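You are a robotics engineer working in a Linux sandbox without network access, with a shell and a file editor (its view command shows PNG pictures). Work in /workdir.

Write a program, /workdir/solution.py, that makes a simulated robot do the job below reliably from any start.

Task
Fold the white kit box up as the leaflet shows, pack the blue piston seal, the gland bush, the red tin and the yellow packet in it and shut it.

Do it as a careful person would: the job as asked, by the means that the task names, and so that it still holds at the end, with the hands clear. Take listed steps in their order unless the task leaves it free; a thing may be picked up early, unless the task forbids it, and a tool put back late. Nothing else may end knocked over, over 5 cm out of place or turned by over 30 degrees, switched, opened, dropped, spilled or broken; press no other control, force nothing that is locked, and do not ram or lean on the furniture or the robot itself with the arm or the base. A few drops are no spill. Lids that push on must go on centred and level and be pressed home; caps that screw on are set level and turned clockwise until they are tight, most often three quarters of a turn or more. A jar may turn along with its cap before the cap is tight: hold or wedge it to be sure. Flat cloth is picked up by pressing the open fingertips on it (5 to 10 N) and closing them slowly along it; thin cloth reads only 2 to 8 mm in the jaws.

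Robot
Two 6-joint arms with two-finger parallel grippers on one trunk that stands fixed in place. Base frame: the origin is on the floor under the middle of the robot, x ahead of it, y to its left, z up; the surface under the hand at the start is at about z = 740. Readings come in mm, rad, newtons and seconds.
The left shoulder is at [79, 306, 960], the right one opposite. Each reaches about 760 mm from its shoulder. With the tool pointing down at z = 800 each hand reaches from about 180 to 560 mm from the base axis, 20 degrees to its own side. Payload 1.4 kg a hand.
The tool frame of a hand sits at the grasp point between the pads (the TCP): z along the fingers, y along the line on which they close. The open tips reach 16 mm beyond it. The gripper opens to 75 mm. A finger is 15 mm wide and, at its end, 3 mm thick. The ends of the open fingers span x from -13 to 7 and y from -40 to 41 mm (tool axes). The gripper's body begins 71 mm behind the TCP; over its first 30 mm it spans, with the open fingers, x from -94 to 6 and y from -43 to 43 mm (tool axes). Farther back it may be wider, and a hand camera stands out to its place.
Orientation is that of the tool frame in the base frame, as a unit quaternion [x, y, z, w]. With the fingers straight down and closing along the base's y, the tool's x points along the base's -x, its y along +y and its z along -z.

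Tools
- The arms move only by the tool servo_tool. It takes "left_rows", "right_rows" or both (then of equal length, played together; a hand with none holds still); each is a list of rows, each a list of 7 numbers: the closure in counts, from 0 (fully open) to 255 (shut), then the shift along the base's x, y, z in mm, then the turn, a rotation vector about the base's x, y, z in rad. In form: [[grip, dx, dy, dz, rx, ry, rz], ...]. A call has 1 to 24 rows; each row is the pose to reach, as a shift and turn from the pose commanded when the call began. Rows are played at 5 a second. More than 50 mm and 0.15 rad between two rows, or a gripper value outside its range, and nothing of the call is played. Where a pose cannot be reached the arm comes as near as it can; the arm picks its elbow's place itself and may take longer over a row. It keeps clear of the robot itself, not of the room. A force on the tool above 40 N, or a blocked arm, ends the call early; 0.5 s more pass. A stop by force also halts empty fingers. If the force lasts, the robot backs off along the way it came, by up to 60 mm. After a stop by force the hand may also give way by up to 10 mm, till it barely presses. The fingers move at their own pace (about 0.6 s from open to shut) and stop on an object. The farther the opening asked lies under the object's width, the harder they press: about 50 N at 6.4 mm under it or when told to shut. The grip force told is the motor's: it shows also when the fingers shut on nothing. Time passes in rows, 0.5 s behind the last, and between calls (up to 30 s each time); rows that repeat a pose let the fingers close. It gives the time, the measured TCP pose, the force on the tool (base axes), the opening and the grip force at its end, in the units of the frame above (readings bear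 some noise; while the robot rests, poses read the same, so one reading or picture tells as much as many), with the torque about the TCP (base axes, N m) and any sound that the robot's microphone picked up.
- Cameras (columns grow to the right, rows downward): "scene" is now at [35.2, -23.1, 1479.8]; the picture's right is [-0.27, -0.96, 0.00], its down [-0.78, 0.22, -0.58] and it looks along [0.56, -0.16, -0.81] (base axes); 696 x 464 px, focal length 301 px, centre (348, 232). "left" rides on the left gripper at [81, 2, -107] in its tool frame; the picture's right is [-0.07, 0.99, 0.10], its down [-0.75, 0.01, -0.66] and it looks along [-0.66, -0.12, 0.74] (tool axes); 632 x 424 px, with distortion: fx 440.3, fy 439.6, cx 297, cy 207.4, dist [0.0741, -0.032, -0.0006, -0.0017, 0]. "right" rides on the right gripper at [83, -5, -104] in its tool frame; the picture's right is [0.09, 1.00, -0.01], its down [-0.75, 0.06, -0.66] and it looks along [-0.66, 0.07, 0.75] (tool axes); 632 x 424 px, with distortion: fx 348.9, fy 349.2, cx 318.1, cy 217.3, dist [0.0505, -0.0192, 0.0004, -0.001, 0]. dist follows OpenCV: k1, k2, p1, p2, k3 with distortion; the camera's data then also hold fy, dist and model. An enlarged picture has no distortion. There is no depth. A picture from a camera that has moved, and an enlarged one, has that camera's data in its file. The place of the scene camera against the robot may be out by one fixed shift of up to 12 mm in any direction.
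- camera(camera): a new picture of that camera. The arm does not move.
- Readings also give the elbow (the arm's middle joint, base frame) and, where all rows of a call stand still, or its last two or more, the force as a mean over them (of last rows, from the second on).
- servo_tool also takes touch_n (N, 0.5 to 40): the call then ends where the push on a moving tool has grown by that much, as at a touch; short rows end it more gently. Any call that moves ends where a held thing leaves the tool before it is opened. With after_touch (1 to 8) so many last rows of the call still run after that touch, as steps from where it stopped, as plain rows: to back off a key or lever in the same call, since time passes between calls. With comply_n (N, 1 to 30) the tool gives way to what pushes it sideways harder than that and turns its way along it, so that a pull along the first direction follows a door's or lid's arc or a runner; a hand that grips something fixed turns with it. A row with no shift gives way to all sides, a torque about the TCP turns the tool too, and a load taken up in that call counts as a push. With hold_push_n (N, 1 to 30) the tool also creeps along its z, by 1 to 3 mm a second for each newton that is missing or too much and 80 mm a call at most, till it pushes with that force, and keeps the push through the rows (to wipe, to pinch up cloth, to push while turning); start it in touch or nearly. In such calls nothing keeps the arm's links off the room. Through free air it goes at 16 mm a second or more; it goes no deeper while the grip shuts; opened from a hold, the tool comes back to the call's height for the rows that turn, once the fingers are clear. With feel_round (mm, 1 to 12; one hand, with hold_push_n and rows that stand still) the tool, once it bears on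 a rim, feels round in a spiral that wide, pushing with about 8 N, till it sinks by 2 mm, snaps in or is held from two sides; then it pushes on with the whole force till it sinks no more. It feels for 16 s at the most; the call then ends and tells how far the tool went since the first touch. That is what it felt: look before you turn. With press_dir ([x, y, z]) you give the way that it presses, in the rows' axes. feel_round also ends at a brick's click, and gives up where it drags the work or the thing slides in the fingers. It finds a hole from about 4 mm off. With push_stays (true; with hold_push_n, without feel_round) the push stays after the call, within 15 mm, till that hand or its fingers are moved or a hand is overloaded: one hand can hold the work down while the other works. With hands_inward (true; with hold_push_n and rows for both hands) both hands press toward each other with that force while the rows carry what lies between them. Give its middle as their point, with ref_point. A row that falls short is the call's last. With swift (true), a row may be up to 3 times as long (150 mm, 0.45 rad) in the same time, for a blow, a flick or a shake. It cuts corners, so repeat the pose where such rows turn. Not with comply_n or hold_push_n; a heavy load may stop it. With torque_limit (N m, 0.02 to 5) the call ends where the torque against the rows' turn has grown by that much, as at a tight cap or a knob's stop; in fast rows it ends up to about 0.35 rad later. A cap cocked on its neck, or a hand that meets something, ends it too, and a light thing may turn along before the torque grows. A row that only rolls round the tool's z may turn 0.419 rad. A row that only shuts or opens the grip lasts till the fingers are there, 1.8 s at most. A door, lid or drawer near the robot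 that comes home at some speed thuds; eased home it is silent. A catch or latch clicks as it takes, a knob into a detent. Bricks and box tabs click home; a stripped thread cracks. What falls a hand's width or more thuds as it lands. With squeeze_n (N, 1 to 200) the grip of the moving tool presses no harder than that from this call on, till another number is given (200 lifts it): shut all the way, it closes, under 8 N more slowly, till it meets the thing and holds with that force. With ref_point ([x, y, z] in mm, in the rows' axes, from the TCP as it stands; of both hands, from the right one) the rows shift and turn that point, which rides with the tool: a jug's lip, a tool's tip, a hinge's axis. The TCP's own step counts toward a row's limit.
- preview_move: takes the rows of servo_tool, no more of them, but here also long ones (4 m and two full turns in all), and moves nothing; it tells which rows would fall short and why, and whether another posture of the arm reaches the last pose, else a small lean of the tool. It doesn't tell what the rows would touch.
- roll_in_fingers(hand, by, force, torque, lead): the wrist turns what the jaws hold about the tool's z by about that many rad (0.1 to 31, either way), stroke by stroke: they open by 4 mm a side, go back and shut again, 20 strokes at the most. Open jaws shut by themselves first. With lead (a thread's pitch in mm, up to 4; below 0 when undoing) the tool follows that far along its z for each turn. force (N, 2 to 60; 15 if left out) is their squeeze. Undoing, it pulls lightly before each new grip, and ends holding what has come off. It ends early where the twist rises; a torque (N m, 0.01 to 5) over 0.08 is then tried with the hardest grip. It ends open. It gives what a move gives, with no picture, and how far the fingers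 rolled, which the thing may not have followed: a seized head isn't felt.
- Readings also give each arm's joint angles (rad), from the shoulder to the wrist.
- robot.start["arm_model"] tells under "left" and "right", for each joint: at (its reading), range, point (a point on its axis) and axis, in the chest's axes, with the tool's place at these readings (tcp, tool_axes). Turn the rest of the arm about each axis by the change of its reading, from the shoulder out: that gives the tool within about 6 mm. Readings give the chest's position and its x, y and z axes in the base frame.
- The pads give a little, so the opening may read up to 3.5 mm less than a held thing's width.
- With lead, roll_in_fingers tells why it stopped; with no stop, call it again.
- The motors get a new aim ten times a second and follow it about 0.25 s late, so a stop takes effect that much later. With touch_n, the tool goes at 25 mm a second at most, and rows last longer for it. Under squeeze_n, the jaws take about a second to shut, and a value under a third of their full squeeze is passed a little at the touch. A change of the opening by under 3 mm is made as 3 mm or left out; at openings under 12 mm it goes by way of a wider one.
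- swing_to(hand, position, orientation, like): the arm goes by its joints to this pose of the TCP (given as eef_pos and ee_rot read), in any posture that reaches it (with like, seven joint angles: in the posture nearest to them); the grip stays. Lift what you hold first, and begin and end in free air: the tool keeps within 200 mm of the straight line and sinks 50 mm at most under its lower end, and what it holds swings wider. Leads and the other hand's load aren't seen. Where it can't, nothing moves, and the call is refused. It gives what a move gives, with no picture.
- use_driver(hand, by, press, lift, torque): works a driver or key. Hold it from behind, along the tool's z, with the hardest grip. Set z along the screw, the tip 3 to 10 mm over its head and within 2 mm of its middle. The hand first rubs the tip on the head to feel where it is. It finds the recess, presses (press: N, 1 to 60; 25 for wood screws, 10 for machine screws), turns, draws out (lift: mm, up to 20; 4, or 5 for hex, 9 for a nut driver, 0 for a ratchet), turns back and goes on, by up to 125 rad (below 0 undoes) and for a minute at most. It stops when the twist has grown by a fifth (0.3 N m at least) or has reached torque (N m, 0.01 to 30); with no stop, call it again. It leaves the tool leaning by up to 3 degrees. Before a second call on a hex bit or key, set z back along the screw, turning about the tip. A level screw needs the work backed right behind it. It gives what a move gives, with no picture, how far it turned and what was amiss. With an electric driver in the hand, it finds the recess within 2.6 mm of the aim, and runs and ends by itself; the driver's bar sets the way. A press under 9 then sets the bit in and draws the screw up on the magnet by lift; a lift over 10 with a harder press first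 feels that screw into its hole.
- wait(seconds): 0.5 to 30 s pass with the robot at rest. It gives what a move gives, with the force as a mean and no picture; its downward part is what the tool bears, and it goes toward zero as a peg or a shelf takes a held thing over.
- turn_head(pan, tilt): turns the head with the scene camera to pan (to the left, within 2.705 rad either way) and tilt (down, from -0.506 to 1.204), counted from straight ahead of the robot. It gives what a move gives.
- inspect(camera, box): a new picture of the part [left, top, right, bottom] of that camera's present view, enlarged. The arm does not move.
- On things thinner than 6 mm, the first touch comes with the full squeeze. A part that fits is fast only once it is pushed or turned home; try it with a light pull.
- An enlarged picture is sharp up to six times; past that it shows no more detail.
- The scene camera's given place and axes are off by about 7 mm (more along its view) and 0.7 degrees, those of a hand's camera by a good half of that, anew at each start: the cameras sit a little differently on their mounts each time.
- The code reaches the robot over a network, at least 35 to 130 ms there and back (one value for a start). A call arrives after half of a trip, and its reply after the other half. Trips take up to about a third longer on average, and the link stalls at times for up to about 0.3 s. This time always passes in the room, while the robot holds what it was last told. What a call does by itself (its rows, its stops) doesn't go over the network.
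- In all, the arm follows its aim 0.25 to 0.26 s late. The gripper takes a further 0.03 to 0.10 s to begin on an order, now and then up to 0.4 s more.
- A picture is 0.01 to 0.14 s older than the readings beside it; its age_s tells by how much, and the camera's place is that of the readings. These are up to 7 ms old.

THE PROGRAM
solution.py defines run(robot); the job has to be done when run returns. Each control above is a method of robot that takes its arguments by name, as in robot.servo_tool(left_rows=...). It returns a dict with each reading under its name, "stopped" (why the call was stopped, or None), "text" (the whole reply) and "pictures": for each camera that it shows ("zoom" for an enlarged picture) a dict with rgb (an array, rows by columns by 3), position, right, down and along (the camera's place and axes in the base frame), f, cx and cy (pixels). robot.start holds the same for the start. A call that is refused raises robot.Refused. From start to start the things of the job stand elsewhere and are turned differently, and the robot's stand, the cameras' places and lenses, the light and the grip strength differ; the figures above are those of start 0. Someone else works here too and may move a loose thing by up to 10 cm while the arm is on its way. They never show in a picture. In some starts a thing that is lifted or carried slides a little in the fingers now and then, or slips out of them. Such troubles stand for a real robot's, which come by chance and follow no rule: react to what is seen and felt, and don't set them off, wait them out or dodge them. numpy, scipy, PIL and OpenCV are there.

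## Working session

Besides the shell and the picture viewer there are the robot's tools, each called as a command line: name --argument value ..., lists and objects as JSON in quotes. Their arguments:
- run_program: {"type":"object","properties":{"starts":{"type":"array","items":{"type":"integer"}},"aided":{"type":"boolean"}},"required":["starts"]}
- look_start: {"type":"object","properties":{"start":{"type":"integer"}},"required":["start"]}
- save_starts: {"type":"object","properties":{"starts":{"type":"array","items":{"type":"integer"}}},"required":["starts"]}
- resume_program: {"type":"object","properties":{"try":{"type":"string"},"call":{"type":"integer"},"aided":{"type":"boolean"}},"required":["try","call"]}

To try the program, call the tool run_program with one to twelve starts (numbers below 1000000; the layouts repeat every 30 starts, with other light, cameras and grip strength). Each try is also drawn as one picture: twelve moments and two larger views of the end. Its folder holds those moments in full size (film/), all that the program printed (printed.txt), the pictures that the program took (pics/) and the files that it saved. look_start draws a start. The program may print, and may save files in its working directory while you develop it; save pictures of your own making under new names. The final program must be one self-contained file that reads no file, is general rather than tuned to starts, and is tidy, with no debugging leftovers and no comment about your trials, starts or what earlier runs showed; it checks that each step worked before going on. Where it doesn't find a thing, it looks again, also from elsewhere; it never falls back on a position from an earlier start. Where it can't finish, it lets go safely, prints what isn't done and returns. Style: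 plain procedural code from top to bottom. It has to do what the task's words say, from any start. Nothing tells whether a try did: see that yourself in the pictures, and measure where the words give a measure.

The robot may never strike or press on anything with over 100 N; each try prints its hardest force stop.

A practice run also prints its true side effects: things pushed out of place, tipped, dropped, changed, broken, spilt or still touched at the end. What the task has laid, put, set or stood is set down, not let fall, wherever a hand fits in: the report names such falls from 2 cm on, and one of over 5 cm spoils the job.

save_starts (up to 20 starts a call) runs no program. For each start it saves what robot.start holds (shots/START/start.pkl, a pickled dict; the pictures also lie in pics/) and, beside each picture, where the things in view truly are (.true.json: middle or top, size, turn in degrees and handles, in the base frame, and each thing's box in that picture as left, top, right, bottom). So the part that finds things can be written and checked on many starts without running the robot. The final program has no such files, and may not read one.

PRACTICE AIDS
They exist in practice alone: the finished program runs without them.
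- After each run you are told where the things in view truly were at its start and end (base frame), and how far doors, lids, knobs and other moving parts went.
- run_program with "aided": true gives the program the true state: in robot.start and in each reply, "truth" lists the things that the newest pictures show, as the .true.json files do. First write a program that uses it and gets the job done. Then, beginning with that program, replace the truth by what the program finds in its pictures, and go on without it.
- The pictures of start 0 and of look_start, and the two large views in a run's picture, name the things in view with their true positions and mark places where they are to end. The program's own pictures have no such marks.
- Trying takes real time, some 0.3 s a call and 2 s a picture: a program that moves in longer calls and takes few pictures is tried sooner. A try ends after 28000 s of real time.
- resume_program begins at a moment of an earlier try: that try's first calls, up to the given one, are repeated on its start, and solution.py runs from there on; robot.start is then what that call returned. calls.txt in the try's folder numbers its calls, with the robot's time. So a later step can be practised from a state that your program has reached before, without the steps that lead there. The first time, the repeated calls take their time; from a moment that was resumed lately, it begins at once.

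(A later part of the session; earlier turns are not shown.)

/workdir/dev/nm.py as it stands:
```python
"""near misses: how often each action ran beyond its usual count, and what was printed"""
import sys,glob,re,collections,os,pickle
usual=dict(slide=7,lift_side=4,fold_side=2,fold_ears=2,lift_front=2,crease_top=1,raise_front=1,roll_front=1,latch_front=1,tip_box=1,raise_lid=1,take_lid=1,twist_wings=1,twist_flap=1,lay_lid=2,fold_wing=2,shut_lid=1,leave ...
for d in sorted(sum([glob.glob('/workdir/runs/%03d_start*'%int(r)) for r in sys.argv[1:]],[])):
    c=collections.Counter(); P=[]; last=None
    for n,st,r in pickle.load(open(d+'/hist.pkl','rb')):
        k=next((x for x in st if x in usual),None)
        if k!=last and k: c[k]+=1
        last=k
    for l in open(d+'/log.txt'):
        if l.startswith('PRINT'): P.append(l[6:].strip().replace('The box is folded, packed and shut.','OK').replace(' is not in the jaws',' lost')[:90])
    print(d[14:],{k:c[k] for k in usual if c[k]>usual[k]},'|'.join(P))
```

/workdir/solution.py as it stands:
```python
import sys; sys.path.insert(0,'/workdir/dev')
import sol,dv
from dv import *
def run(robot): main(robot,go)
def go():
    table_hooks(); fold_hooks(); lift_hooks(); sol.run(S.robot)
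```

run_program --starts '[229,259,207,208,209,211,212,213,215,217,218,221]' --aided true

```text
start 229: the program ran to its end; ended at 785 s after 814 calls; force stops 0; side effects: none; picture: runs/133_start229/film.png
truly, at the start (base frame, mm): white kit box middle [507.0, -129.0, 746.0], turned -120.0 degrees; blue piston seal middle [487.0, 108.0, 752.0], turned -118.0 degrees; white kit box inside top [508.0, -130.0, 747.0], turned -120.0 degrees; gland bush middle [387.0, 191.0, 753.0], turned 19.0 degrees; red tin middle [445.0, -426.0, 753.0], turned 14.0 degrees; yellow packet middle [306.0, -287.0, 753.0], turned 54.0 degrees; white kit box inner wall middle [379.0, -54.0, 746.0], turned to 0.0 degrees (shut 90.0, open 0.0); white kit box wall top middle [401.0, -67.0, 746.0], turned to -0.0 degrees (shut 90.0, open 0.0); white kit box right front ear middle [366.0, -173.0, 746.0], turned to -0.0 degrees (shut 90.0, open 0.0); white kit box front wall middle [423.0, -80.0, 746.0], turned to -0.0 degrees (shut 90.0, open 0.0); white kit box left front ear middle [476.0, 15.0, 746.0], turned to -0.0 degrees (shut 90.0, open 0.0); white kit box right side middle [452.0, -223.0, 746.0], turned to 0.0 degrees (shut 90.0, open 0.0); white kit box left side middle [562.0, -35.0, 746.0], turned to 0.0 degrees (shut 90.0, open 0.0); white kit box right back ear middle [535.0, -272.0, 746.0], turned to 0.0 degrees (shut 90.0, open 0.0); white kit box back wall middle [590.0, -178.0, 746.0], turned to -0.0 degrees (shut 90.0, open 0.0); white kit box left back ear middle [645.0, -84.0, 746.0], turned to 0.0 degrees (shut 90.0, open 0.0)
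truly, at the end (base frame, mm): white kit box middle [332.0, -74.0, 746.0], turned -85.0 degrees; white kit box inside top [334.0, -73.0, 747.0], turned -85.0 degrees; white kit box right side middle [340.0, -160.0, 768.0], turned to 90.0 degrees (shut 90.0, open 0.0); white kit box right lid wing middle [344.0, -154.0, 772.0], turned to 93.8 degrees (shut 90.0, open 0.0)
truly, parts that move: white kit box inner wall turns from 90 (shut) to 0 (open) degrees: 0 at the start, -7.3 to 109.8 on the way, 94.6 at the end; white kit box wall top turns from 90 (shut) to 0 (open) degrees: -0 at the start, -0 to 97.6 on the way, 84.4 at the end; white kit box right front ear turns from 90 (shut) to 0 (open) degrees: -0 at the start, -78.9 to 172 on the way, 89.6 at the end; white kit box front wall turns from 90 (shut) to 0 (open) degrees: -0 at the start, -0 to 89.9 on the way, 89.4 at the end; white kit box left front ear turns from 90 (shut) to 0 (open) degrees: -0 at the start, -78.9 to 172 on the way, 89.6 at the end; white kit box right side turns from 90 (shut) to 0 (open) degrees: 0 at the start, 0 to 161.3 on the way, 90 at the end; white kit box left side turns from 90 (shut) to 0 (open) degrees: 0 at the start, 0 to 161.5 on the way, 90.2 at the end; white kit box right back ear turns from 90 (shut) to 0 (open) degrees: 0 at the start, -78.9 to 172 on the way, 89.4 at the end

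start 259: the program ran to its end; ended at 816 s after 906 calls; force stops 0; side effects: none; picture: runs/133_start259/film.png
truly, at the start (base frame, mm): white kit box middle [507.0, -129.0, 746.0], turned -120.0 degrees; blue piston seal middle [487.0, 108.0, 752.0], turned -118.0 degrees; white kit box inside top [508.0, -130.0, 747.0], turned -120.0 degrees; gland bush middle [387.0, 191.0, 753.0], turned 19.0 degrees; red tin middle [445.0, -426.0, 753.0], turned 14.0 degrees; yellow packet middle [306.0, -287.0, 753.0], turned 54.0 degrees; white kit box right front ear middle [366.0, -173.0, 746.0], turned to -0.0 degrees (shut 90.0, open 0.0); white kit box right side middle [452.0, -223.0, 746.0], turned to 0.0 degrees (shut 90.0, open 0.0); white kit box inner wall middle [379.0, -54.0, 746.0], turned to 0.0 degrees (shut 90.0, open 0.0); white kit box front wall middle [423.0, -80.0, 746.0], turned to -0.0 degrees (shut 90.0, open 0.0); white kit box wall top middle [401.0, -67.0, 746.0], turned to -0.0 degrees (shut 90.0, open 0.0); white kit box left front ear middle [476.0, 15.0, 746.0], turned to -0.0 degrees (shut 90.0, open 0.0); white kit box right back ear middle [535.0, -272.0, 746.0], turned to 0.0 degrees (shut 90.0, open 0.0); white kit box back wall middle [590.0, -178.0, 746.0], turned to -0.0 degrees (shut 90.0, open 0.0); white kit box left side middle [562.0, -35.0, 746.0], turned to 0.0 degrees (shut 90.0, open 0.0); white kit box right lid wing middle [622.0, -311.0, 746.0], turned to 0.0 degrees (shut 90.0, open 0.0)
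truly, at the end (base frame, mm): white kit box middle [344.0, -63.0, 746.0], turned -91.0 degrees; white kit box inside top [346.0, -63.0, 747.0], turned -91.0 degrees; white kit box right side middle [343.0, -149.0, 768.0], turned to 90.0 degrees (shut 90.0, open 0.0); white kit box right lid wing middle [348.0, -144.0, 770.0], turned to 93.3 degrees (shut 90.0, open 0.0)
truly, parts that move: white kit box right front ear turns from 90 (shut) to 0 (open) degrees: -0 at the start, -78.9 to 172 on the way, 89.6 at the end; white kit box right side turns from 90 (shut) to 0 (open) degrees: 0 at the start, 0 to 161.1 on the way, 90 at the end; white kit box inner wall turns from 90 (shut) to 0 (open) degrees: 0 at the start, -6.3 to 109.5 on the way, 92 at the end; white kit box front wall turns from 90 (shut) to 0 (open) degrees: -0 at the start, -0 to 90.5 on the way, 89.4 at the end; white kit box wall top turns from 90 (shut) to 0 (open) degrees: -0 at the start, -0 to 98 on the way, 87.1 at the end; white kit box left front ear turns from 90 (shut) to 0 (open) degrees: -0 at the start, -78.7 to 172 on the way, 89.6 at the end; white kit box right back ear turns from 90 (shut) to 0 (open) degrees: 0 at the start, -78.9 to 172 on the way, 89.4 at the end; white kit box back wall turns from 90 (shut) to 0 (open) degrees: -0 at the start, -1.1 to 90.5 on the way, 89.8 at the end

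start 207: the program ran to its end; ended at 796 s after 892 calls; force stops 0; side effects: none; picture: runs/133_start207/film.png
truly, at the start (base frame, mm): white kit box middle [329.0, 198.0, 748.0], turned -95.0 degrees; blue piston seal middle [412.0, 395.0, 755.0], turned -137.0 degrees; white kit box inside top [331.0, 198.0, 749.0], turned -95.0 degrees; gland bush middle [337.0, 446.0, 756.0], turned -55.0 degrees; red tin middle [546.0, 28.0, 755.0], turned -121.0 degrees; yellow packet middle [238.0, -103.0, 756.0], turned 101.0 degrees; white kit box right side middle [319.0, 89.0, 748.0], turned to 0.0 degrees (shut 90.0, open 0.0); white kit box right front ear middle [220.0, 98.0, 748.0], turned to -0.0 degrees (shut 90.0, open 0.0); white kit box right back ear middle [415.0, 81.0, 748.0], turned to 0.0 degrees (shut 90.0, open 0.0); white kit box left front ear middle [240.0, 316.0, 748.0], turned to -0.0 degrees (shut 90.0, open 0.0); white kit box left side middle [339.0, 307.0, 748.0], turned to 0.0 degrees (shut 90.0, open 0.0); white kit box front wall middle [233.0, 207.0, 748.0], turned to -0.0 degrees (shut 90.0, open 0.0); white kit box wall top middle [207.0, 209.0, 748.0], turned to -0.0 degrees (shut 90.0, open 0.0); white kit box inner wall middle [181.0, 211.0, 748.0], turned to 0.0 degrees (shut 90.0, open 0.0); white kit box back wall middle [425.0, 190.0, 748.0], turned to -0.0 degrees (shut 90.0, open 0.0); white kit box left back ear middle [435.0, 298.0, 748.0], turned to 0.0 degrees (shut 90.0, open 0.0)
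truly, at the end (base frame, mm): white kit box middle [333.0, -8.0, 748.0], turned -86.0 degrees; white kit box inside top [335.0, -7.0, 749.0], turned -86.0 degrees; leaflet middle [567.0, 575.0, 879.0], turned -70.0 degrees
truly, parts that move: white kit box right side turns from 90 (shut) to 0 (open) degrees: 0 at the start, 0 to 160.9 on the way, 90.1 at the end; white kit box right front ear turns from 90 (shut) to 0 (open) degrees: -0 at the start, -78.2 to 172 on the way, 89.6 at the end; white kit box right back ear turns from 90 (shut) to 0 (open) degrees: 0 at the start, -78.2 to 172 on the way, 89.4 at the end; white kit box left front ear turns from 90 (shut) to 0 (open) degrees: -0 at the start, -77.7 to 172 on the way, 89.6 at the end; white kit box left side turns from 90 (shut) to 0 (open) degrees: 0 at the start, 0 to 160.7 on the way, 91.2 at the end; white kit box front wall turns from 90 (shut) to 0 (open) degrees: -0 at the start, -0 to 90.6 on the way, 89.4 at the end; white kit box wall top turns from 90 (shut) to 0 (open) degrees: -0 at the start, -0 to 98 on the way, 84 at the end; white kit box inner wall turns from 90 (shut) to 0 (open) degrees: 0 at the start, -7.2 to 109.2 on the way, 95 at the end

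start 208: the program ran to its end; ended at 891 s after 953 calls; force stops 0; side effects: none; picture: runs/133_start208/film.png
truly, at the start (base frame, mm): white kit box middle [477.0, -7.0, 744.0], turned -119.0 degrees; blue piston seal middle [497.0, -257.0, 750.0], turned -60.0 degrees; white kit box inside top [479.0, -7.0, 745.0], turned -119.0 degrees; gland bush middle [319.0, 165.0, 751.0], turned 27.0 degrees; red tin middle [390.0, -206.0, 750.0], turned -152.0 degrees; yellow packet middle [473.0, 305.0, 751.0], turned -69.0 degrees; white kit box inner wall middle [348.0, 66.0, 744.0], turned to 0.0 degrees (shut 90.0, open 0.0); white kit box wall top middle [370.0, 53.0, 744.0], turned to -0.0 degrees (shut 90.0, open 0.0); white kit box right front ear middle [337.0, -53.0, 744.0], turned to -0.0 degrees (shut 90.0, open 0.0); white kit box front wall middle [393.0, 41.0, 744.0], turned to -0.0 degrees (shut 90.0, open 0.0); white kit box right side middle [424.0, -102.0, 744.0], turned to 0.0 degrees (shut 90.0, open 0.0); white kit box left front ear middle [444.0, 137.0, 744.0], turned to -0.0 degrees (shut 90.0, open 0.0); white kit box right back ear middle [508.0, -149.0, 744.0], turned to 0.0 degrees (shut 90.0, open 0.0); white kit box left side middle [530.0, 89.0, 744.0], turned to 0.0 degrees (shut 90.0, open 0.0); white kit box back wall middle [562.0, -54.0, 744.0], turned to -0.0 degrees (shut 90.0, open 0.0); white kit box right lid wing middle [595.0, -186.0, 744.0], turned to 0.0 degrees (shut 90.0, open 0.0)
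truly, at the end (base frame, mm): white kit box middle [339.0, 23.0, 744.0], turned -88.0 degrees; white kit box inside top [340.0, 23.0, 745.0], turned -88.0 degrees
truly, parts that move: white kit box inner wall turns from 90 (shut) to 0 (open) degrees: 0 at the start, -5.4 to 109.4 on the way, 93.6 at the end; white kit box wall top turns from 90 (shut) to 0 (open) degrees: -0 at the start, -0 to 97.9 on the way, 85.5 at the end; white kit box right front ear turns from 90 (shut) to 0 (open) degrees: -0 at the start, -78.9 to 172 on the way, 89.6 at the end; white kit box front wall turns from 90 (shut) to 0 (open) degrees: -0 at the start, -0 to 90.6 on the way, 89.4 at the end; white kit box right side turns from 90 (shut) to 0 (open) degrees: 0 at the start, 0 to 161.4 on the way, 90 at the end; white kit box left front ear turns from 90 (shut) to 0 (open) degrees: -0 at the start, -78.9 to 172 on the way, 89.6 at the end; white kit box right back ear turns from 90 (shut) to 0 (open) degrees: 0 at the start, -78.9 to 172 on the way, 89.4 at the end; white kit box left side turns from 90 (shut) to 0 (open) degrees: 0 at the start, 0 to 161.5 on the way, 91.5 at the end

start 209: the program ran to its end; ended at 778 s after 887 calls; force stops 0; side effects: none; picture: runs/133_start209/film.png
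truly, at the start (base frame, mm): white kit box middle [344.0, 98.0, 737.0], turned -95.0 degrees; blue piston seal middle [433.0, -125.0, 744.0], turned 14.0 degrees; white kit box inside top [345.0, 98.0, 738.0], turned -95.0 degrees; gland bush middle [354.0, 290.0, 744.0], turned 128.0 degrees; red tin middle [433.0, 451.0, 744.0], turned -1.0 degrees; yellow packet middle [329.0, -226.0, 744.0], turned -88.0 degrees; white kit box left side middle [354.0, 206.0, 737.0], turned to 0.0 degrees (shut 90.0, open 0.0); white kit box right front ear middle [235.0, -2.0, 737.0], turned to -0.0 degrees (shut 90.0, open 0.0); white kit box right side middle [334.0, -11.0, 737.0], turned to 0.0 degrees (shut 90.0, open 0.0); white kit box left back ear middle [449.0, 197.0, 737.0], turned to 0.0 degrees (shut 90.0, open 0.0); white kit box left front ear middle [255.0, 215.0, 737.0], turned to -0.0 degrees (shut 90.0, open 0.0); white kit box front wall middle [247.0, 107.0, 737.0], turned to -0.0 degrees (shut 90.0, open 0.0); white kit box right back ear middle [429.0, -19.0, 737.0], turned to 0.0 degrees (shut 90.0, open 0.0); white kit box wall top middle [222.0, 109.0, 737.0], turned to -0.0 degrees (shut 90.0, open 0.0); white kit box back wall middle [440.0, 89.0, 737.0], turned to -0.0 degrees (shut 90.0, open 0.0); white kit box inner wall middle [196.0, 111.0, 737.0], turned to 0.0 degrees (shut 90.0, open 0.0)
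truly, at the end (base frame, mm): white kit box middle [333.0, 7.0, 737.0], turned -94.0 degrees; white kit box inside top [334.0, 7.0, 738.0], turned -94.0 degrees
truly, parts that move: white kit box left side turns from 90 (shut) to 0 (open) degrees: 0 at the start, 0 to 161.2 on the way, 90.6 at the end; white kit box right front ear turns from 90 (shut) to 0 (open) degrees: -0 at the start, -78.3 to 172 on the way, 89.6 at the end; white kit box right side turns from 90 (shut) to 0 (open) degrees: 0 at the start, 0 to 160.9 on the way, 89.9 at the end; white kit box left back ear turns from 90 (shut) to 0 (open) degrees: 0 at the start, -78.9 to 172 on the way, 89.4 at the end; white kit box left front ear turns from 90 (shut) to 0 (open) degrees: -0 at the start, -78.9 to 172 on the way, 89.6 at the end; white kit box front wall turns from 90 (shut) to 0 (open) degrees: -0 at the start, -0 to 90.6 on the way, 89.4 at the end; white kit box right back ear turns from 90 (shut) to 0 (open) degrees: 0 at the start, -78.3 to 172 on the way, 89.4 at the end; white kit box wall top turns from 90 (shut) to 0 (open) degrees: -0 at the start, -0.6 to 97.9 on the way, 86.3 at the end

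start 211: the program ran to its end; ended at 817 s after 921 calls; force stops 0; side effects: none; picture: runs/133_start211/film.png
truly, at the start (base frame, mm): white kit box middle [375.0, 127.0, 735.0], turned -125.0 degrees; blue piston seal middle [511.0, -131.0, 742.0], turned 153.0 degrees; white kit box inside top [376.0, 126.0, 737.0], turned -125.0 degrees; gland bush middle [295.0, -61.0, 743.0], turned 22.0 degrees; red tin middle [409.0, 330.0, 743.0], turned -101.0 degrees; yellow packet middle [342.0, 415.0, 743.0], turned -92.0 degrees; white kit box right side middle [312.0, 37.0, 735.0], turned to 0.0 degrees (shut 90.0, open 0.0); white kit box right front ear middle [231.0, 94.0, 735.0], turned to -0.0 degrees (shut 90.0, open 0.0); white kit box right back ear middle [391.0, -18.0, 735.0], turned to 0.0 degrees (shut 90.0, open 0.0); white kit box left front ear middle [356.0, 273.0, 735.0], turned to -0.0 degrees (shut 90.0, open 0.0); white kit box front wall middle [296.0, 182.0, 735.0], turned to -0.0 degrees (shut 90.0, open 0.0); white kit box wall top middle [275.0, 197.0, 735.0], turned to -0.0 degrees (shut 90.0, open 0.0); white kit box inner wall middle [254.0, 212.0, 735.0], turned to 0.0 degrees (shut 90.0, open 0.0); white kit box back wall middle [454.0, 71.0, 735.0], turned to -0.0 degrees (shut 90.0, open 0.0); white kit box left side middle [438.0, 216.0, 735.0], turned to 0.0 degrees (shut 90.0, open 0.0); white kit box right lid wing middle [475.0, -64.0, 735.0], turned to 0.0 degrees (shut 90.0, open 0.0)
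truly, at the end (base frame, mm): white kit box middle [339.0, -3.0, 735.0], turned -91.0 degrees; white kit box inside top [341.0, -3.0, 737.0], turned -91.0 degrees
truly, parts that move: white kit box right side turns from 90 (shut) to 0 (open) degrees: 0 at the start, 0 to 161.2 on the way, 90 at the end; white kit box right front ear turns from 90 (shut) to 0 (open) degrees: -0 at the start, -78.9 to 172 on the way, 89.6 at the end; white kit box right back ear turns from 90 (shut) to 0 (open) degrees: 0 at the start, -78.9 to 172 on the way, 89.4 at the end; white kit box left front ear turns from 90 (shut) to 0 (open) degrees: -0 at the start, -78.9 to 172 on the way, 89.6 at the end; white kit box front wall turns from 90 (shut) to 0 (open) degrees: -0 at the start, -0 to 90.6 on the way, 89.4 at the end; white kit box wall top turns from 90 (shut) to 0 (open) degrees: -0 at the start, -0 to 98.2 on the way, 88.3 at the end; white kit box inner wall turns from 90 (shut) to 0 (open) degrees: 0 at the start, -4.7 to 108.7 on the way, 90.8 at the end; white kit box back wall turns from 90 (shut) to 0 (open) degrees: -0 at the start, -1.1 to 90.5 on the way, 90.4 at the end

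start 212: the program ran to its end; ended at 826 s after 921 calls; force stops 0; side effects: none; picture: runs/133_start212/film.png
truly, at the start (base frame, mm): white kit box middle [435.0, 24.0, 741.0], turned -105.0 degrees; blue piston seal middle [628.0, -249.0, 748.0], turned -105.0 degrees; white kit box inside top [437.0, 23.0, 742.0], turned -105.0 degrees; gland bush middle [371.0, 238.0, 749.0], turned -74.0 degrees; red tin middle [526.0, 227.0, 748.0], turned -72.0 degrees; yellow packet middle [407.0, -253.0, 748.0], turned -59.0 degrees; white kit box left front ear middle [368.0, 155.0, 741.0], turned to -0.0 degrees (shut 90.0, open 0.0); white kit box right side middle [406.0, -82.0, 741.0], turned to 0.0 degrees (shut 90.0, open 0.0); white kit box right front ear middle [311.0, -56.0, 741.0], turned to -0.0 degrees (shut 90.0, open 0.0); white kit box left side middle [464.0, 129.0, 741.0], turned to 0.0 degrees (shut 90.0, open 0.0); white kit box wall top middle [317.0, 56.0, 741.0], turned to -0.0 degrees (shut 90.0, open 0.0); white kit box inner wall middle [292.0, 62.0, 741.0], turned to 0.0 degrees (shut 90.0, open 0.0); white kit box front wall middle [342.0, 49.0, 741.0], turned to -0.0 degrees (shut 90.0, open 0.0); white kit box right back ear middle [499.0, -107.0, 741.0], turned to 0.0 degrees (shut 90.0, open 0.0); white kit box left back ear middle [556.0, 104.0, 741.0], turned to 0.0 degrees (shut 90.0, open 0.0); white kit box back wall middle [528.0, -2.0, 741.0], turned to -0.0 degrees (shut 90.0, open 0.0)
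truly, at the end (base frame, mm): white kit box middle [345.0, -24.0, 741.0], turned -89.0 degrees; white kit box inside top [347.0, -24.0, 742.0], turned -89.0 degrees
truly, parts that move: white kit box left front ear turns from 90 (shut) to 0 (open) degrees: -0 at the start, -77.8 to 172 on the way, 89.6 at the end; white kit box right side turns from 90 (shut) to 0 (open) degrees: 0 at the start, 0 to 160.8 on the way, 89.7 at the end; white kit box right front ear turns from 90 (shut) to 0 (open) degrees: -0 at the start, -78.1 to 172 on the way, 89.6 at the end; white kit box left side turns from 90 (shut) to 0 (open) degrees: 0 at the start, -0.1 to 160.7 on the way, 91.3 at the end; white kit box wall top turns from 90 (shut) to 0 (open) degrees: -0 at the start, -0 to 97.9 on the way, 91 at the end; white kit box inner wall turns from 90 (shut) to 0 (open) degrees: 0 at the start, -6.4 to 103.6 on the way, 88.1 at the end; white kit box front wall turns from 90 (shut) to 0 (open) degrees: -0 at the start, -0 to 90.6 on the way, 89.4 at the end; white kit box right back ear turns from 90 (shut) to 0 (open) degrees: 0 at the start, -78.1 to 172 on the way, 89.4 at the end

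start 213: the program ran to its end; ended at 538 s after 620 calls; force stops 0; side effects: none; picture: runs/133_start213/film.png
truly, at the start (base frame, mm): white kit box middle [428.0, -78.0, 732.0], turned -111.0 degrees; blue piston seal middle [380.0, -400.0, 739.0], turned 100.0 degrees; white kit box inside top [429.0, -78.0, 733.0], turned -111.0 degrees; gland bush middle [646.0, 59.0, 740.0], turned -36.0 degrees; red tin middle [365.0, -248.0, 739.0], turned 91.0 degrees; yellow packet middle [439.0, 130.0, 739.0], turned -179.0 degrees; white kit box right front ear middle [296.0, -144.0, 732.0], turned to -0.0 degrees (shut 90.0, open 0.0); white kit box right side middle [388.0, -179.0, 732.0], turned to 0.0 degrees (shut 90.0, open 0.0); white kit box front wall middle [337.0, -43.0, 732.0], turned to -0.0 degrees (shut 90.0, open 0.0); white kit box wall top middle [313.0, -33.0, 732.0], turned to -0.0 degrees (shut 90.0, open 0.0); white kit box inner wall middle [289.0, -24.0, 732.0], turned to -0.0 degrees (shut 90.0, open 0.0); white kit box right back ear middle [478.0, -214.0, 732.0], turned to 0.0 degrees (shut 90.0, open 0.0); white kit box back wall middle [518.0, -112.0, 732.0], turned to -0.0 degrees (shut 90.0, open 0.0); white kit box left front ear middle [374.0, 60.0, 732.0], turned to -0.0 degrees (shut 90.0, open 0.0); white kit box left side middle [467.0, 24.0, 732.0], turned to 0.0 degrees (shut 90.0, open 0.0); white kit box right lid wing middle [570.0, -239.0, 732.0], turned to 0.0 degrees (shut 90.0, open 0.0)
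truly, at the end (base frame, mm): white kit box middle [420.0, -104.0, 732.0], turned -94.0 degrees; blue piston seal middle [380.0, -400.0, 739.0], turned 100.0 degrees; white kit box inside top [422.0, -104.0, 733.0], turned -94.0 degrees; gland bush middle [405.0, 279.0, 740.0], turned -32.0 degrees; red tin middle [317.0, -314.0, 739.0], turned 106.0 degrees; yellow packet middle [412.0, 183.0, 739.0], turned 162.0 degrees; white kit box right side middle [414.0, -190.0, 755.0], turned to 90.1 degrees (shut 90.0, open 0.0); white kit box right front ear middle [346.0, -157.0, 754.0], turned to 90.3 degrees (shut 90.0, open 0.0)
truly, parts that move: white kit box right front ear turns from 90 (shut) to 0 (open) degrees: -0 at the start, -78.3 to 172 on the way, 90.3 at the end; white kit box right side turns from 90 (shut) to 0 (open) degrees: 0 at the start, 0 to 160.8 on the way, 90.1 at the end; white kit box front wall turns from 90 (shut) to 0 (open) degrees: -0 at the start, -0 to 90.5 on the way, 23.6 at the end; white kit box wall top turns from 90 (shut) to 0 (open) degrees: -0 at the start, -0 to 97.9 on the way, 54.1 at the end; white kit box inner wall turns from 90 (shut) to 0 (open) degrees: -0 at the start, -3.3 to 101.9 on the way, 59.7 at the end; white kit box right back ear turns from 90 (shut) to 0 (open) degrees: 0 at the start, -78.2 to 172 on the way, 89.5 at the end; white kit box back wall turns from 90 (shut) to 0 (open) degrees: -0 at the start, -1.7 to -0 on the way, -0 at the end; white kit box left front ear turns from 90 (shut) to 0 (open) degrees: -0 at the start, -78.9 to 172 on the way, 89.9 at the end

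start 215: the program ran to its end; ended at 773 s after 864 calls; force stops 0; side effects: none; picture: runs/133_start215/film.png
truly, at the start (base frame, mm): white kit box middle [364.0, -9.0, 742.0], turned -87.0 degrees; blue piston seal middle [398.0, -228.0, 748.0], turned -38.0 degrees; white kit box inside top [365.0, -9.0, 743.0], turned -87.0 degrees; gland bush middle [378.0, 236.0, 749.0], turned 70.0 degrees; red tin middle [339.0, -319.0, 749.0], turned -112.0 degrees; yellow packet middle [260.0, 240.0, 750.0], turned 56.0 degrees; white kit box right side middle [369.0, -118.0, 742.0], turned to 0.0 degrees (shut 90.0, open 0.0); white kit box left side middle [359.0, 100.0, 742.0], turned to 0.0 degrees (shut 90.0, open 0.0); white kit box right front ear middle [270.0, -122.0, 742.0], turned to -0.0 degrees (shut 90.0, open 0.0); white kit box left back ear middle [455.0, 104.0, 742.0], turned to 0.0 degrees (shut 90.0, open 0.0); white kit box left front ear middle [260.0, 96.0, 742.0], turned to -0.0 degrees (shut 90.0, open 0.0); white kit box right back ear middle [465.0, -113.0, 742.0], turned to 0.0 degrees (shut 90.0, open 0.0); white kit box front wall middle [267.0, -13.0, 742.0], turned to -0.0 degrees (shut 90.0, open 0.0); white kit box wall top middle [241.0, -14.0, 742.0], turned to -0.0 degrees (shut 90.0, open 0.0); white kit box back wall middle [460.0, -4.0, 742.0], turned to -0.0 degrees (shut 90.0, open 0.0); white kit box left lid wing middle [550.0, 99.0, 742.0], turned to 0.0 degrees (shut 90.0, open 0.0)
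truly, at the end (base frame, mm): white kit box middle [326.0, -58.0, 742.0], turned -88.0 degrees; white kit box inside top [328.0, -58.0, 743.0], turned -88.0 degrees; leaflet middle [627.0, 431.0, 873.0], turned -72.0 degrees; white kit box right side middle [329.0, -145.0, 764.0], turned to 90.0 degrees (shut 90.0, open 0.0)
truly, parts that move: white kit box right side turns from 90 (shut) to 0 (open) degrees: 0 at the start, 0 to 161.1 on the way, 90 at the end; white kit box left side turns from 90 (shut) to 0 (open) degrees: 0 at the start, 0 to 160.9 on the way, 91.6 at the end; white kit box right front ear turns from 90 (shut) to 0 (open) degrees: -0 at the start, -78.9 to 172 on the way, 89.6 at the end; white kit box left back ear turns from 90 (shut) to 0 (open) degrees: 0 at the start, -78.6 to 172 on the way, 89.5 at the end; white kit box left front ear turns from 90 (shut) to 0 (open) degrees: -0 at the start, -78.6 to 172 on the way, 89.6 at the end; white kit box right back ear turns from 90 (shut) to 0 (open) degrees: 0 at the start, -78.9 to 172 on the way, 89.4 at the end; white kit box front wall turns from 90 (shut) to 0 (open) degrees: -0 at the start, -0.1 to 90.6 on the way, 89.4 at the end; white kit box wall top turns from 90 (shut) to 0 (open) degrees: -0 at the start, -0.4 to 98.1 on the way, 84.9 at the end

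start 217: the program ran to its end; ended at 795 s after 861 calls; force stops 0; side effects: none; picture: runs/133_start217/film.png
truly, at the start (base frame, mm): white kit box middle [395.0, 98.0, 736.0], turned -67.0 degrees; blue piston seal middle [467.0, 349.0, 743.0], turned -120.0 degrees; white kit box inside top [396.0, 99.0, 738.0], turned -67.0 degrees; gland bush middle [522.0, -118.0, 744.0], turned 108.0 degrees; red tin middle [441.0, -296.0, 744.0], turned -18.0 degrees; yellow packet middle [288.0, 335.0, 743.0], turned -64.0 degrees; white kit box left side middle [352.0, 199.0, 736.0], turned to 0.0 degrees (shut 90.0, open 0.0); white kit box right front ear middle [345.0, -41.0, 736.0], turned to -0.0 degrees (shut 90.0, open 0.0); white kit box left front ear middle [261.0, 160.0, 736.0], turned to -0.0 degrees (shut 90.0, open 0.0); white kit box left back ear middle [441.0, 236.0, 736.0], turned to 0.0 degrees (shut 90.0, open 0.0); white kit box inner wall middle [258.0, 41.0, 736.0], turned to 0.0 degrees (shut 90.0, open 0.0); white kit box wall top middle [282.0, 51.0, 736.0], turned to -0.0 degrees (shut 90.0, open 0.0); white kit box right side middle [437.0, -3.0, 736.0], turned to 0.0 degrees (shut 90.0, open 0.0); white kit box front wall middle [305.0, 61.0, 736.0], turned to -0.0 degrees (shut 90.0, open 0.0); white kit box back wall middle [484.0, 135.0, 736.0], turned to -0.0 degrees (shut 90.0, open 0.0); white kit box left lid wing middle [533.0, 263.0, 736.0], turned to 0.0 degrees (shut 90.0, open 0.0)
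truly, at the end (base frame, mm): white kit box middle [334.0, 2.0, 736.0], turned -87.0 degrees; white kit box inside top [335.0, 2.0, 738.0], turned -87.0 degrees
truly, parts that move: white kit box left side turns from 90 (shut) to 0 (open) degrees: 0 at the start, 0 to 160.7 on the way, 90.7 at the end; white kit box right front ear turns from 90 (shut) to 0 (open) degrees: -0 at the start, -78.9 to 172 on the way, 89.6 at the end; white kit box left front ear turns from 90 (shut) to 0 (open) degrees: -0 at the start, -77.8 to 172 on the way, 89.6 at the end; white kit box left back ear turns from 90 (shut) to 0 (open) degrees: 0 at the start, -77.7 to 172 on the way, 89.4 at the end; white kit box inner wall turns from 90 (shut) to 0 (open) degrees: 0 at the start, -6.7 to 109.2 on the way, 90.2 at the end; white kit box wall top turns from 90 (shut) to 0 (open) degrees: -0 at the start, -0 to 98.1 on the way, 88.9 at the end; white kit box right side turns from 90 (shut) to 0 (open) degrees: 0 at the start, 0 to 161.2 on the way, 90.4 at the end; white kit box front wall turns from 90 (shut) to 0 (open) degrees: -0 at the start, -0 to 90.6 on the way, 89.4 at the end

start 218: the program ran to its end; ended at 762 s after 838 calls; force stops 0; side effects: none; picture: runs/133_start218/film.png
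truly, at the start (base frame, mm): white kit box middle [431.0, -131.0, 741.0], turned -125.0 degrees; blue piston seal middle [392.0, -398.0, 748.0], turned -106.0 degrees; white kit box inside top [432.0, -132.0, 743.0], turned -125.0 degrees; gland bush middle [601.0, 164.0, 749.0], turned -126.0 degrees; red tin middle [261.0, -395.0, 748.0], turned -157.0 degrees; yellow packet middle [437.0, 134.0, 749.0], turned 112.0 degrees; white kit box inner wall middle [310.0, -45.0, 741.0], turned to 0.0 degrees (shut 90.0, open 0.0); white kit box wall top middle [331.0, -60.0, 741.0], turned to -0.0 degrees (shut 90.0, open 0.0); white kit box front wall middle [352.0, -75.0, 741.0], turned to -0.0 degrees (shut 90.0, open 0.0); white kit box left front ear middle [413.0, 16.0, 741.0], turned to -0.0 degrees (shut 90.0, open 0.0); white kit box right front ear middle [287.0, -162.0, 741.0], turned to -0.0 degrees (shut 90.0, open 0.0); white kit box right side middle [368.0, -220.0, 741.0], turned to 0.0 degrees (shut 90.0, open 0.0); white kit box right back ear middle [446.0, -275.0, 741.0], turned to 0.0 degrees (shut 90.0, open 0.0); white kit box left side middle [494.0, -41.0, 741.0], turned to 0.0 degrees (shut 90.0, open 0.0); white kit box right lid wing middle [530.0, -322.0, 741.0], turned to 0.0 degrees (shut 90.0, open 0.0); white kit box back wall middle [510.0, -186.0, 741.0], turned to -0.0 degrees (shut 90.0, open 0.0)
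truly, at the end (base frame, mm): white kit box middle [337.0, -61.0, 741.0], turned -86.0 degrees; white kit box inside top [338.0, -61.0, 743.0], turned -86.0 degrees; white kit box right side middle [343.0, -147.0, 764.0], turned to 90.0 degrees (shut 90.0, open 0.0)
truly, parts that move: white kit box inner wall turns from 90 (shut) to 0 (open) degrees: 0 at the start, -7.3 to 109.4 on the way, 95 at the end; white kit box wall top turns from 90 (shut) to 0 (open) degrees: -0 at the start, -0 to 98 on the way, 84 at the end; white kit box front wall turns from 90 (shut) to 0 (open) degrees: -0 at the start, -0 to 90.5 on the way, 89.4 at the end; white kit box left front ear turns from 90 (shut) to 0 (open) degrees: -0 at the start, -77.9 to 172 on the way, 89.6 at the end; white kit box right front ear turns from 90 (shut) to 0 (open) degrees: -0 at the start, -78.2 to 172 on the way, 89.6 at the end; white kit box right side turns from 90 (shut) to 0 (open) degrees: 0 at the start, 0 to 160.8 on the way, 90 at the end; white kit box right back ear turns from 90 (shut) to 0 (open) degrees: 0 at the start, -78.2 to 172 on the way, 89.4 at the end; white kit box left side turns from 90 (shut) to 0 (open) degrees: 0 at the start, 0 to 160.9 on the way, 89.8 at the end

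start 221: the program ran to its end; ended at 819 s after 920 calls; force stops 0; side effects: none; picture: runs/133_start221/film.png
truly, at the start (base frame, mm): white kit box middle [448.0, -66.0, 750.0], turned -123.0 degrees; blue piston seal middle [576.0, 135.0, 756.0], turned -129.0 degrees; white kit box inside top [449.0, -67.0, 752.0], turned -123.0 degrees; gland bush middle [542.0, 288.0, 758.0], turned 174.0 degrees; red tin middle [295.0, -173.0, 758.0], turned -42.0 degrees; yellow packet middle [344.0, -364.0, 757.0], turned -32.0 degrees; white kit box right front ear middle [306.0, -105.0, 750.0], turned to -0.0 degrees (shut 90.0, open 0.0); white kit box right side middle [389.0, -158.0, 750.0], turned to 0.0 degrees (shut 90.0, open 0.0); white kit box front wall middle [366.0, -14.0, 750.0], turned to -0.0 degrees (shut 90.0, open 0.0); white kit box wall top middle [345.0, 0.0, 750.0], turned to -0.0 degrees (shut 90.0, open 0.0); white kit box inner wall middle [323.0, 13.0, 750.0], turned to 0.0 degrees (shut 90.0, open 0.0); white kit box right back ear middle [470.0, -210.0, 750.0], turned to 0.0 degrees (shut 90.0, open 0.0); white kit box back wall middle [529.0, -118.0, 750.0], turned to -0.0 degrees (shut 90.0, open 0.0); white kit box left front ear middle [423.0, 79.0, 750.0], turned to -0.0 degrees (shut 90.0, open 0.0); white kit box left side middle [507.0, 26.0, 750.0], turned to 0.0 degrees (shut 90.0, open 0.0); white kit box right lid wing middle [556.0, -253.0, 750.0], turned to 0.0 degrees (shut 90.0, open 0.0)
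truly, at the end (base frame, mm): white kit box middle [332.0, -64.0, 750.0], turned -87.0 degrees; white kit box inside top [334.0, -64.0, 752.0], turned -87.0 degrees; white kit box right side middle [337.0, -150.0, 773.0], turned to 90.1 degrees (shut 90.0, open 0.0)
truly, parts that move: white kit box right front ear turns from 90 (shut) to 0 (open) degrees: -0 at the start, -78.2 to 172 on the way, 89.6 at the end; white kit box right side turns from 90 (shut) to 0 (open) degrees: 0 at the start, 0 to 160.8 on the way, 90.1 at the end; white kit box front wall turns from 90 (shut) to 0 (open) degrees: -0 at the start, -0 to 89.9 on the way, 89.4 at the end; white kit box wall top turns from 90 (shut) to 0 (open) degrees: -0 at the start, -0.3 to 97.8 on the way, 86.2 at the end; white kit box inner wall turns from 90 (shut) to 0 (open) degrees: 0 at the start, -7.4 to 109.1 on the way, 92.9 at the end; white kit box right back ear turns from 90 (shut) to 0 (open) degrees: 0 at the start, -78.2 to 172 on the way, 89.4 at the end; white kit box back wall turns from 90 (shut) to 0 (open) degrees: -0 at the start, -1.1 to 90.5 on the way, 87.7 at the end; white kit box left front ear turns from 90 (shut) to 0 (open) degrees: -0 at the start, -78.9 to 172 on the way, 89.6 at the end
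```

```bash
cd /workdir && cp dev/good_129.py solution.py; timeout 250 python3 dev/nm.py 133; cut -c1-190 runs/133_start213/log.txt | tail -42
```

```text
133_start207 {} OK
133_start208 {} OK
133_start209 {'let_go': 1} carry_in: the blue piston seal lost|OK
133_start211 {} OK
133_start212 {'let_go': 2} carry_in: the blue piston seal lost|carry_in: the yellow packet lost|OK
133_start213 {'roll_front': 3, 'latch_front': 2, 'let_go': 2} Gave up because the box is not to be seen. Not done: fold the box, pack the blue piston se
133_start215 {'lift_front': 3} OK
133_start217 {} OK
133_start218 {} OK
133_start221 {} OK
133_start229 {} OK
133_start259 {} OK
71 put [ 324.  -316.  -153.5   18. ] [ 317. -314.  106.]
80 close y [  8.8 -17.5] [0.0, 18.0]
96 pick t72 [428, -78, -111, 0]  | l e[ 0 -3 -3] F[0 0 1] g41
114 put [424.  176.  161.2  18. ] [412. 183. 162.]
124 close g [  8.1 -20.3] [147.99, 18.0]
142 pick t105 [428, -78, -111, 0]  | l e[ 0 -1 -6] F[ 0 -1  1] g49
166 put [428.  272.  175.6  18. ] [405. 279. -32.]
176 slide 210 [ 431.2  -70.5 -102. ]
178 blank 0.97 [ 434.1  -63.9 -102.4]
190 slide None [ 440.  -110.  -102.4]
192 blank 0.97 [ 438.5 -118.2 -101.2]
192 make_room t150 [ 0.5 -2.2 -0.2  4.3]
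230 calibrate t185 [-1.4 -3.7 -0.7 -6.4]
233 look t190 0.94 [-1.5 -3.8 -0.8]
LIFT 10 9 11 5
247 look t200 0.94 [-1.4 -3.8 -0.8] L5/5
LIFT 12 6 16 20 23 62
265 look t211 0.92 [-1.6 -4.5 -1. ] L57/58
299 look t233 0.90 [-1.5 -4.  -0.9] L91/91 LF-39/-39 LB-39/-39
304 look t243 0.95 [-1.5 -3.6 -0.8]
LIFT 10 4 7 12 16 21 27 7
326 look t255 0.96 [-1.5 -3.7 -0.8] R7/7
LIFT 12 9 13 21 28 29 44
346 look t267 0.95 [-1.4 -3.7 -0.8] R41/42
382 look t290 0.89 [-1.2 -4.1 -0.8] R91/91 RF-39/-39 RB-38/-39
385 look t296 0.92 [-1.2 -3.4 -0.8]
405 look t323 0.81 [-1.2 -3.8 -1.5] R91/91 RF92/90 RB90/90
410 look t332 0.82 [-1.2 -4.2 -1.6]
430 look t359 0.84 [-1.2 -4.  -1.6] L92/91 LF92/90 LB90/90
433 look t366 0.84 [-1.3 -3.7 -1.6]
LIFT 11 3/1/1 3/2/1 4/5/5 5/9/8 6/11/10 8/14/14 6/29/15 -0/22/-1
461 look t384 0.77 [-0.8 -3.8 -1.6] F-1/0 T19/22
464 look t390 0.82 [ 0.  -4.6 -1.6]
476 look t404 0.77 [-0.3 -4.8 -1.7] F37/38 T32/26
496 roll_front t420 [439, -115, -100, 0] L91 R90 LF90 RF90 LB90 RB90 F88 T98 I51 | l e[-2  4 -5] F[ 0 -2 -3] g30
526 look t446 0.63 [-0.6 -4.6 -1.7] F89/89 T91/72 I98/101
529 look t454 0.69 [-0.3 -4.5 -1.4] T93/72
531 roll_front t458 [439, -115, -100, 0] LF78 F6 T64 I60 | l e[ -3 -22   2] F[ 0  3 -3] g45
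539 look t462 0.70 [-0.8 -4.2 -1.3] LF88/78 F22/24 T67/54 I51/60
561 roll_front t481 [439, -115, -100, 0] L88 LF90 F12 T87 I98 | l e[-5 -1 -6] F[ 0 -1 -2] g32
PRINT Gave up because the box is not to be seen. Not done: fold the box, pack the blue piston seal, pack the gland bush, pack the red tin, pack the yellow packet, shut the box.
620 end real668 t538 [420, -104, -94, 0] L74 F24 T54 I60
```

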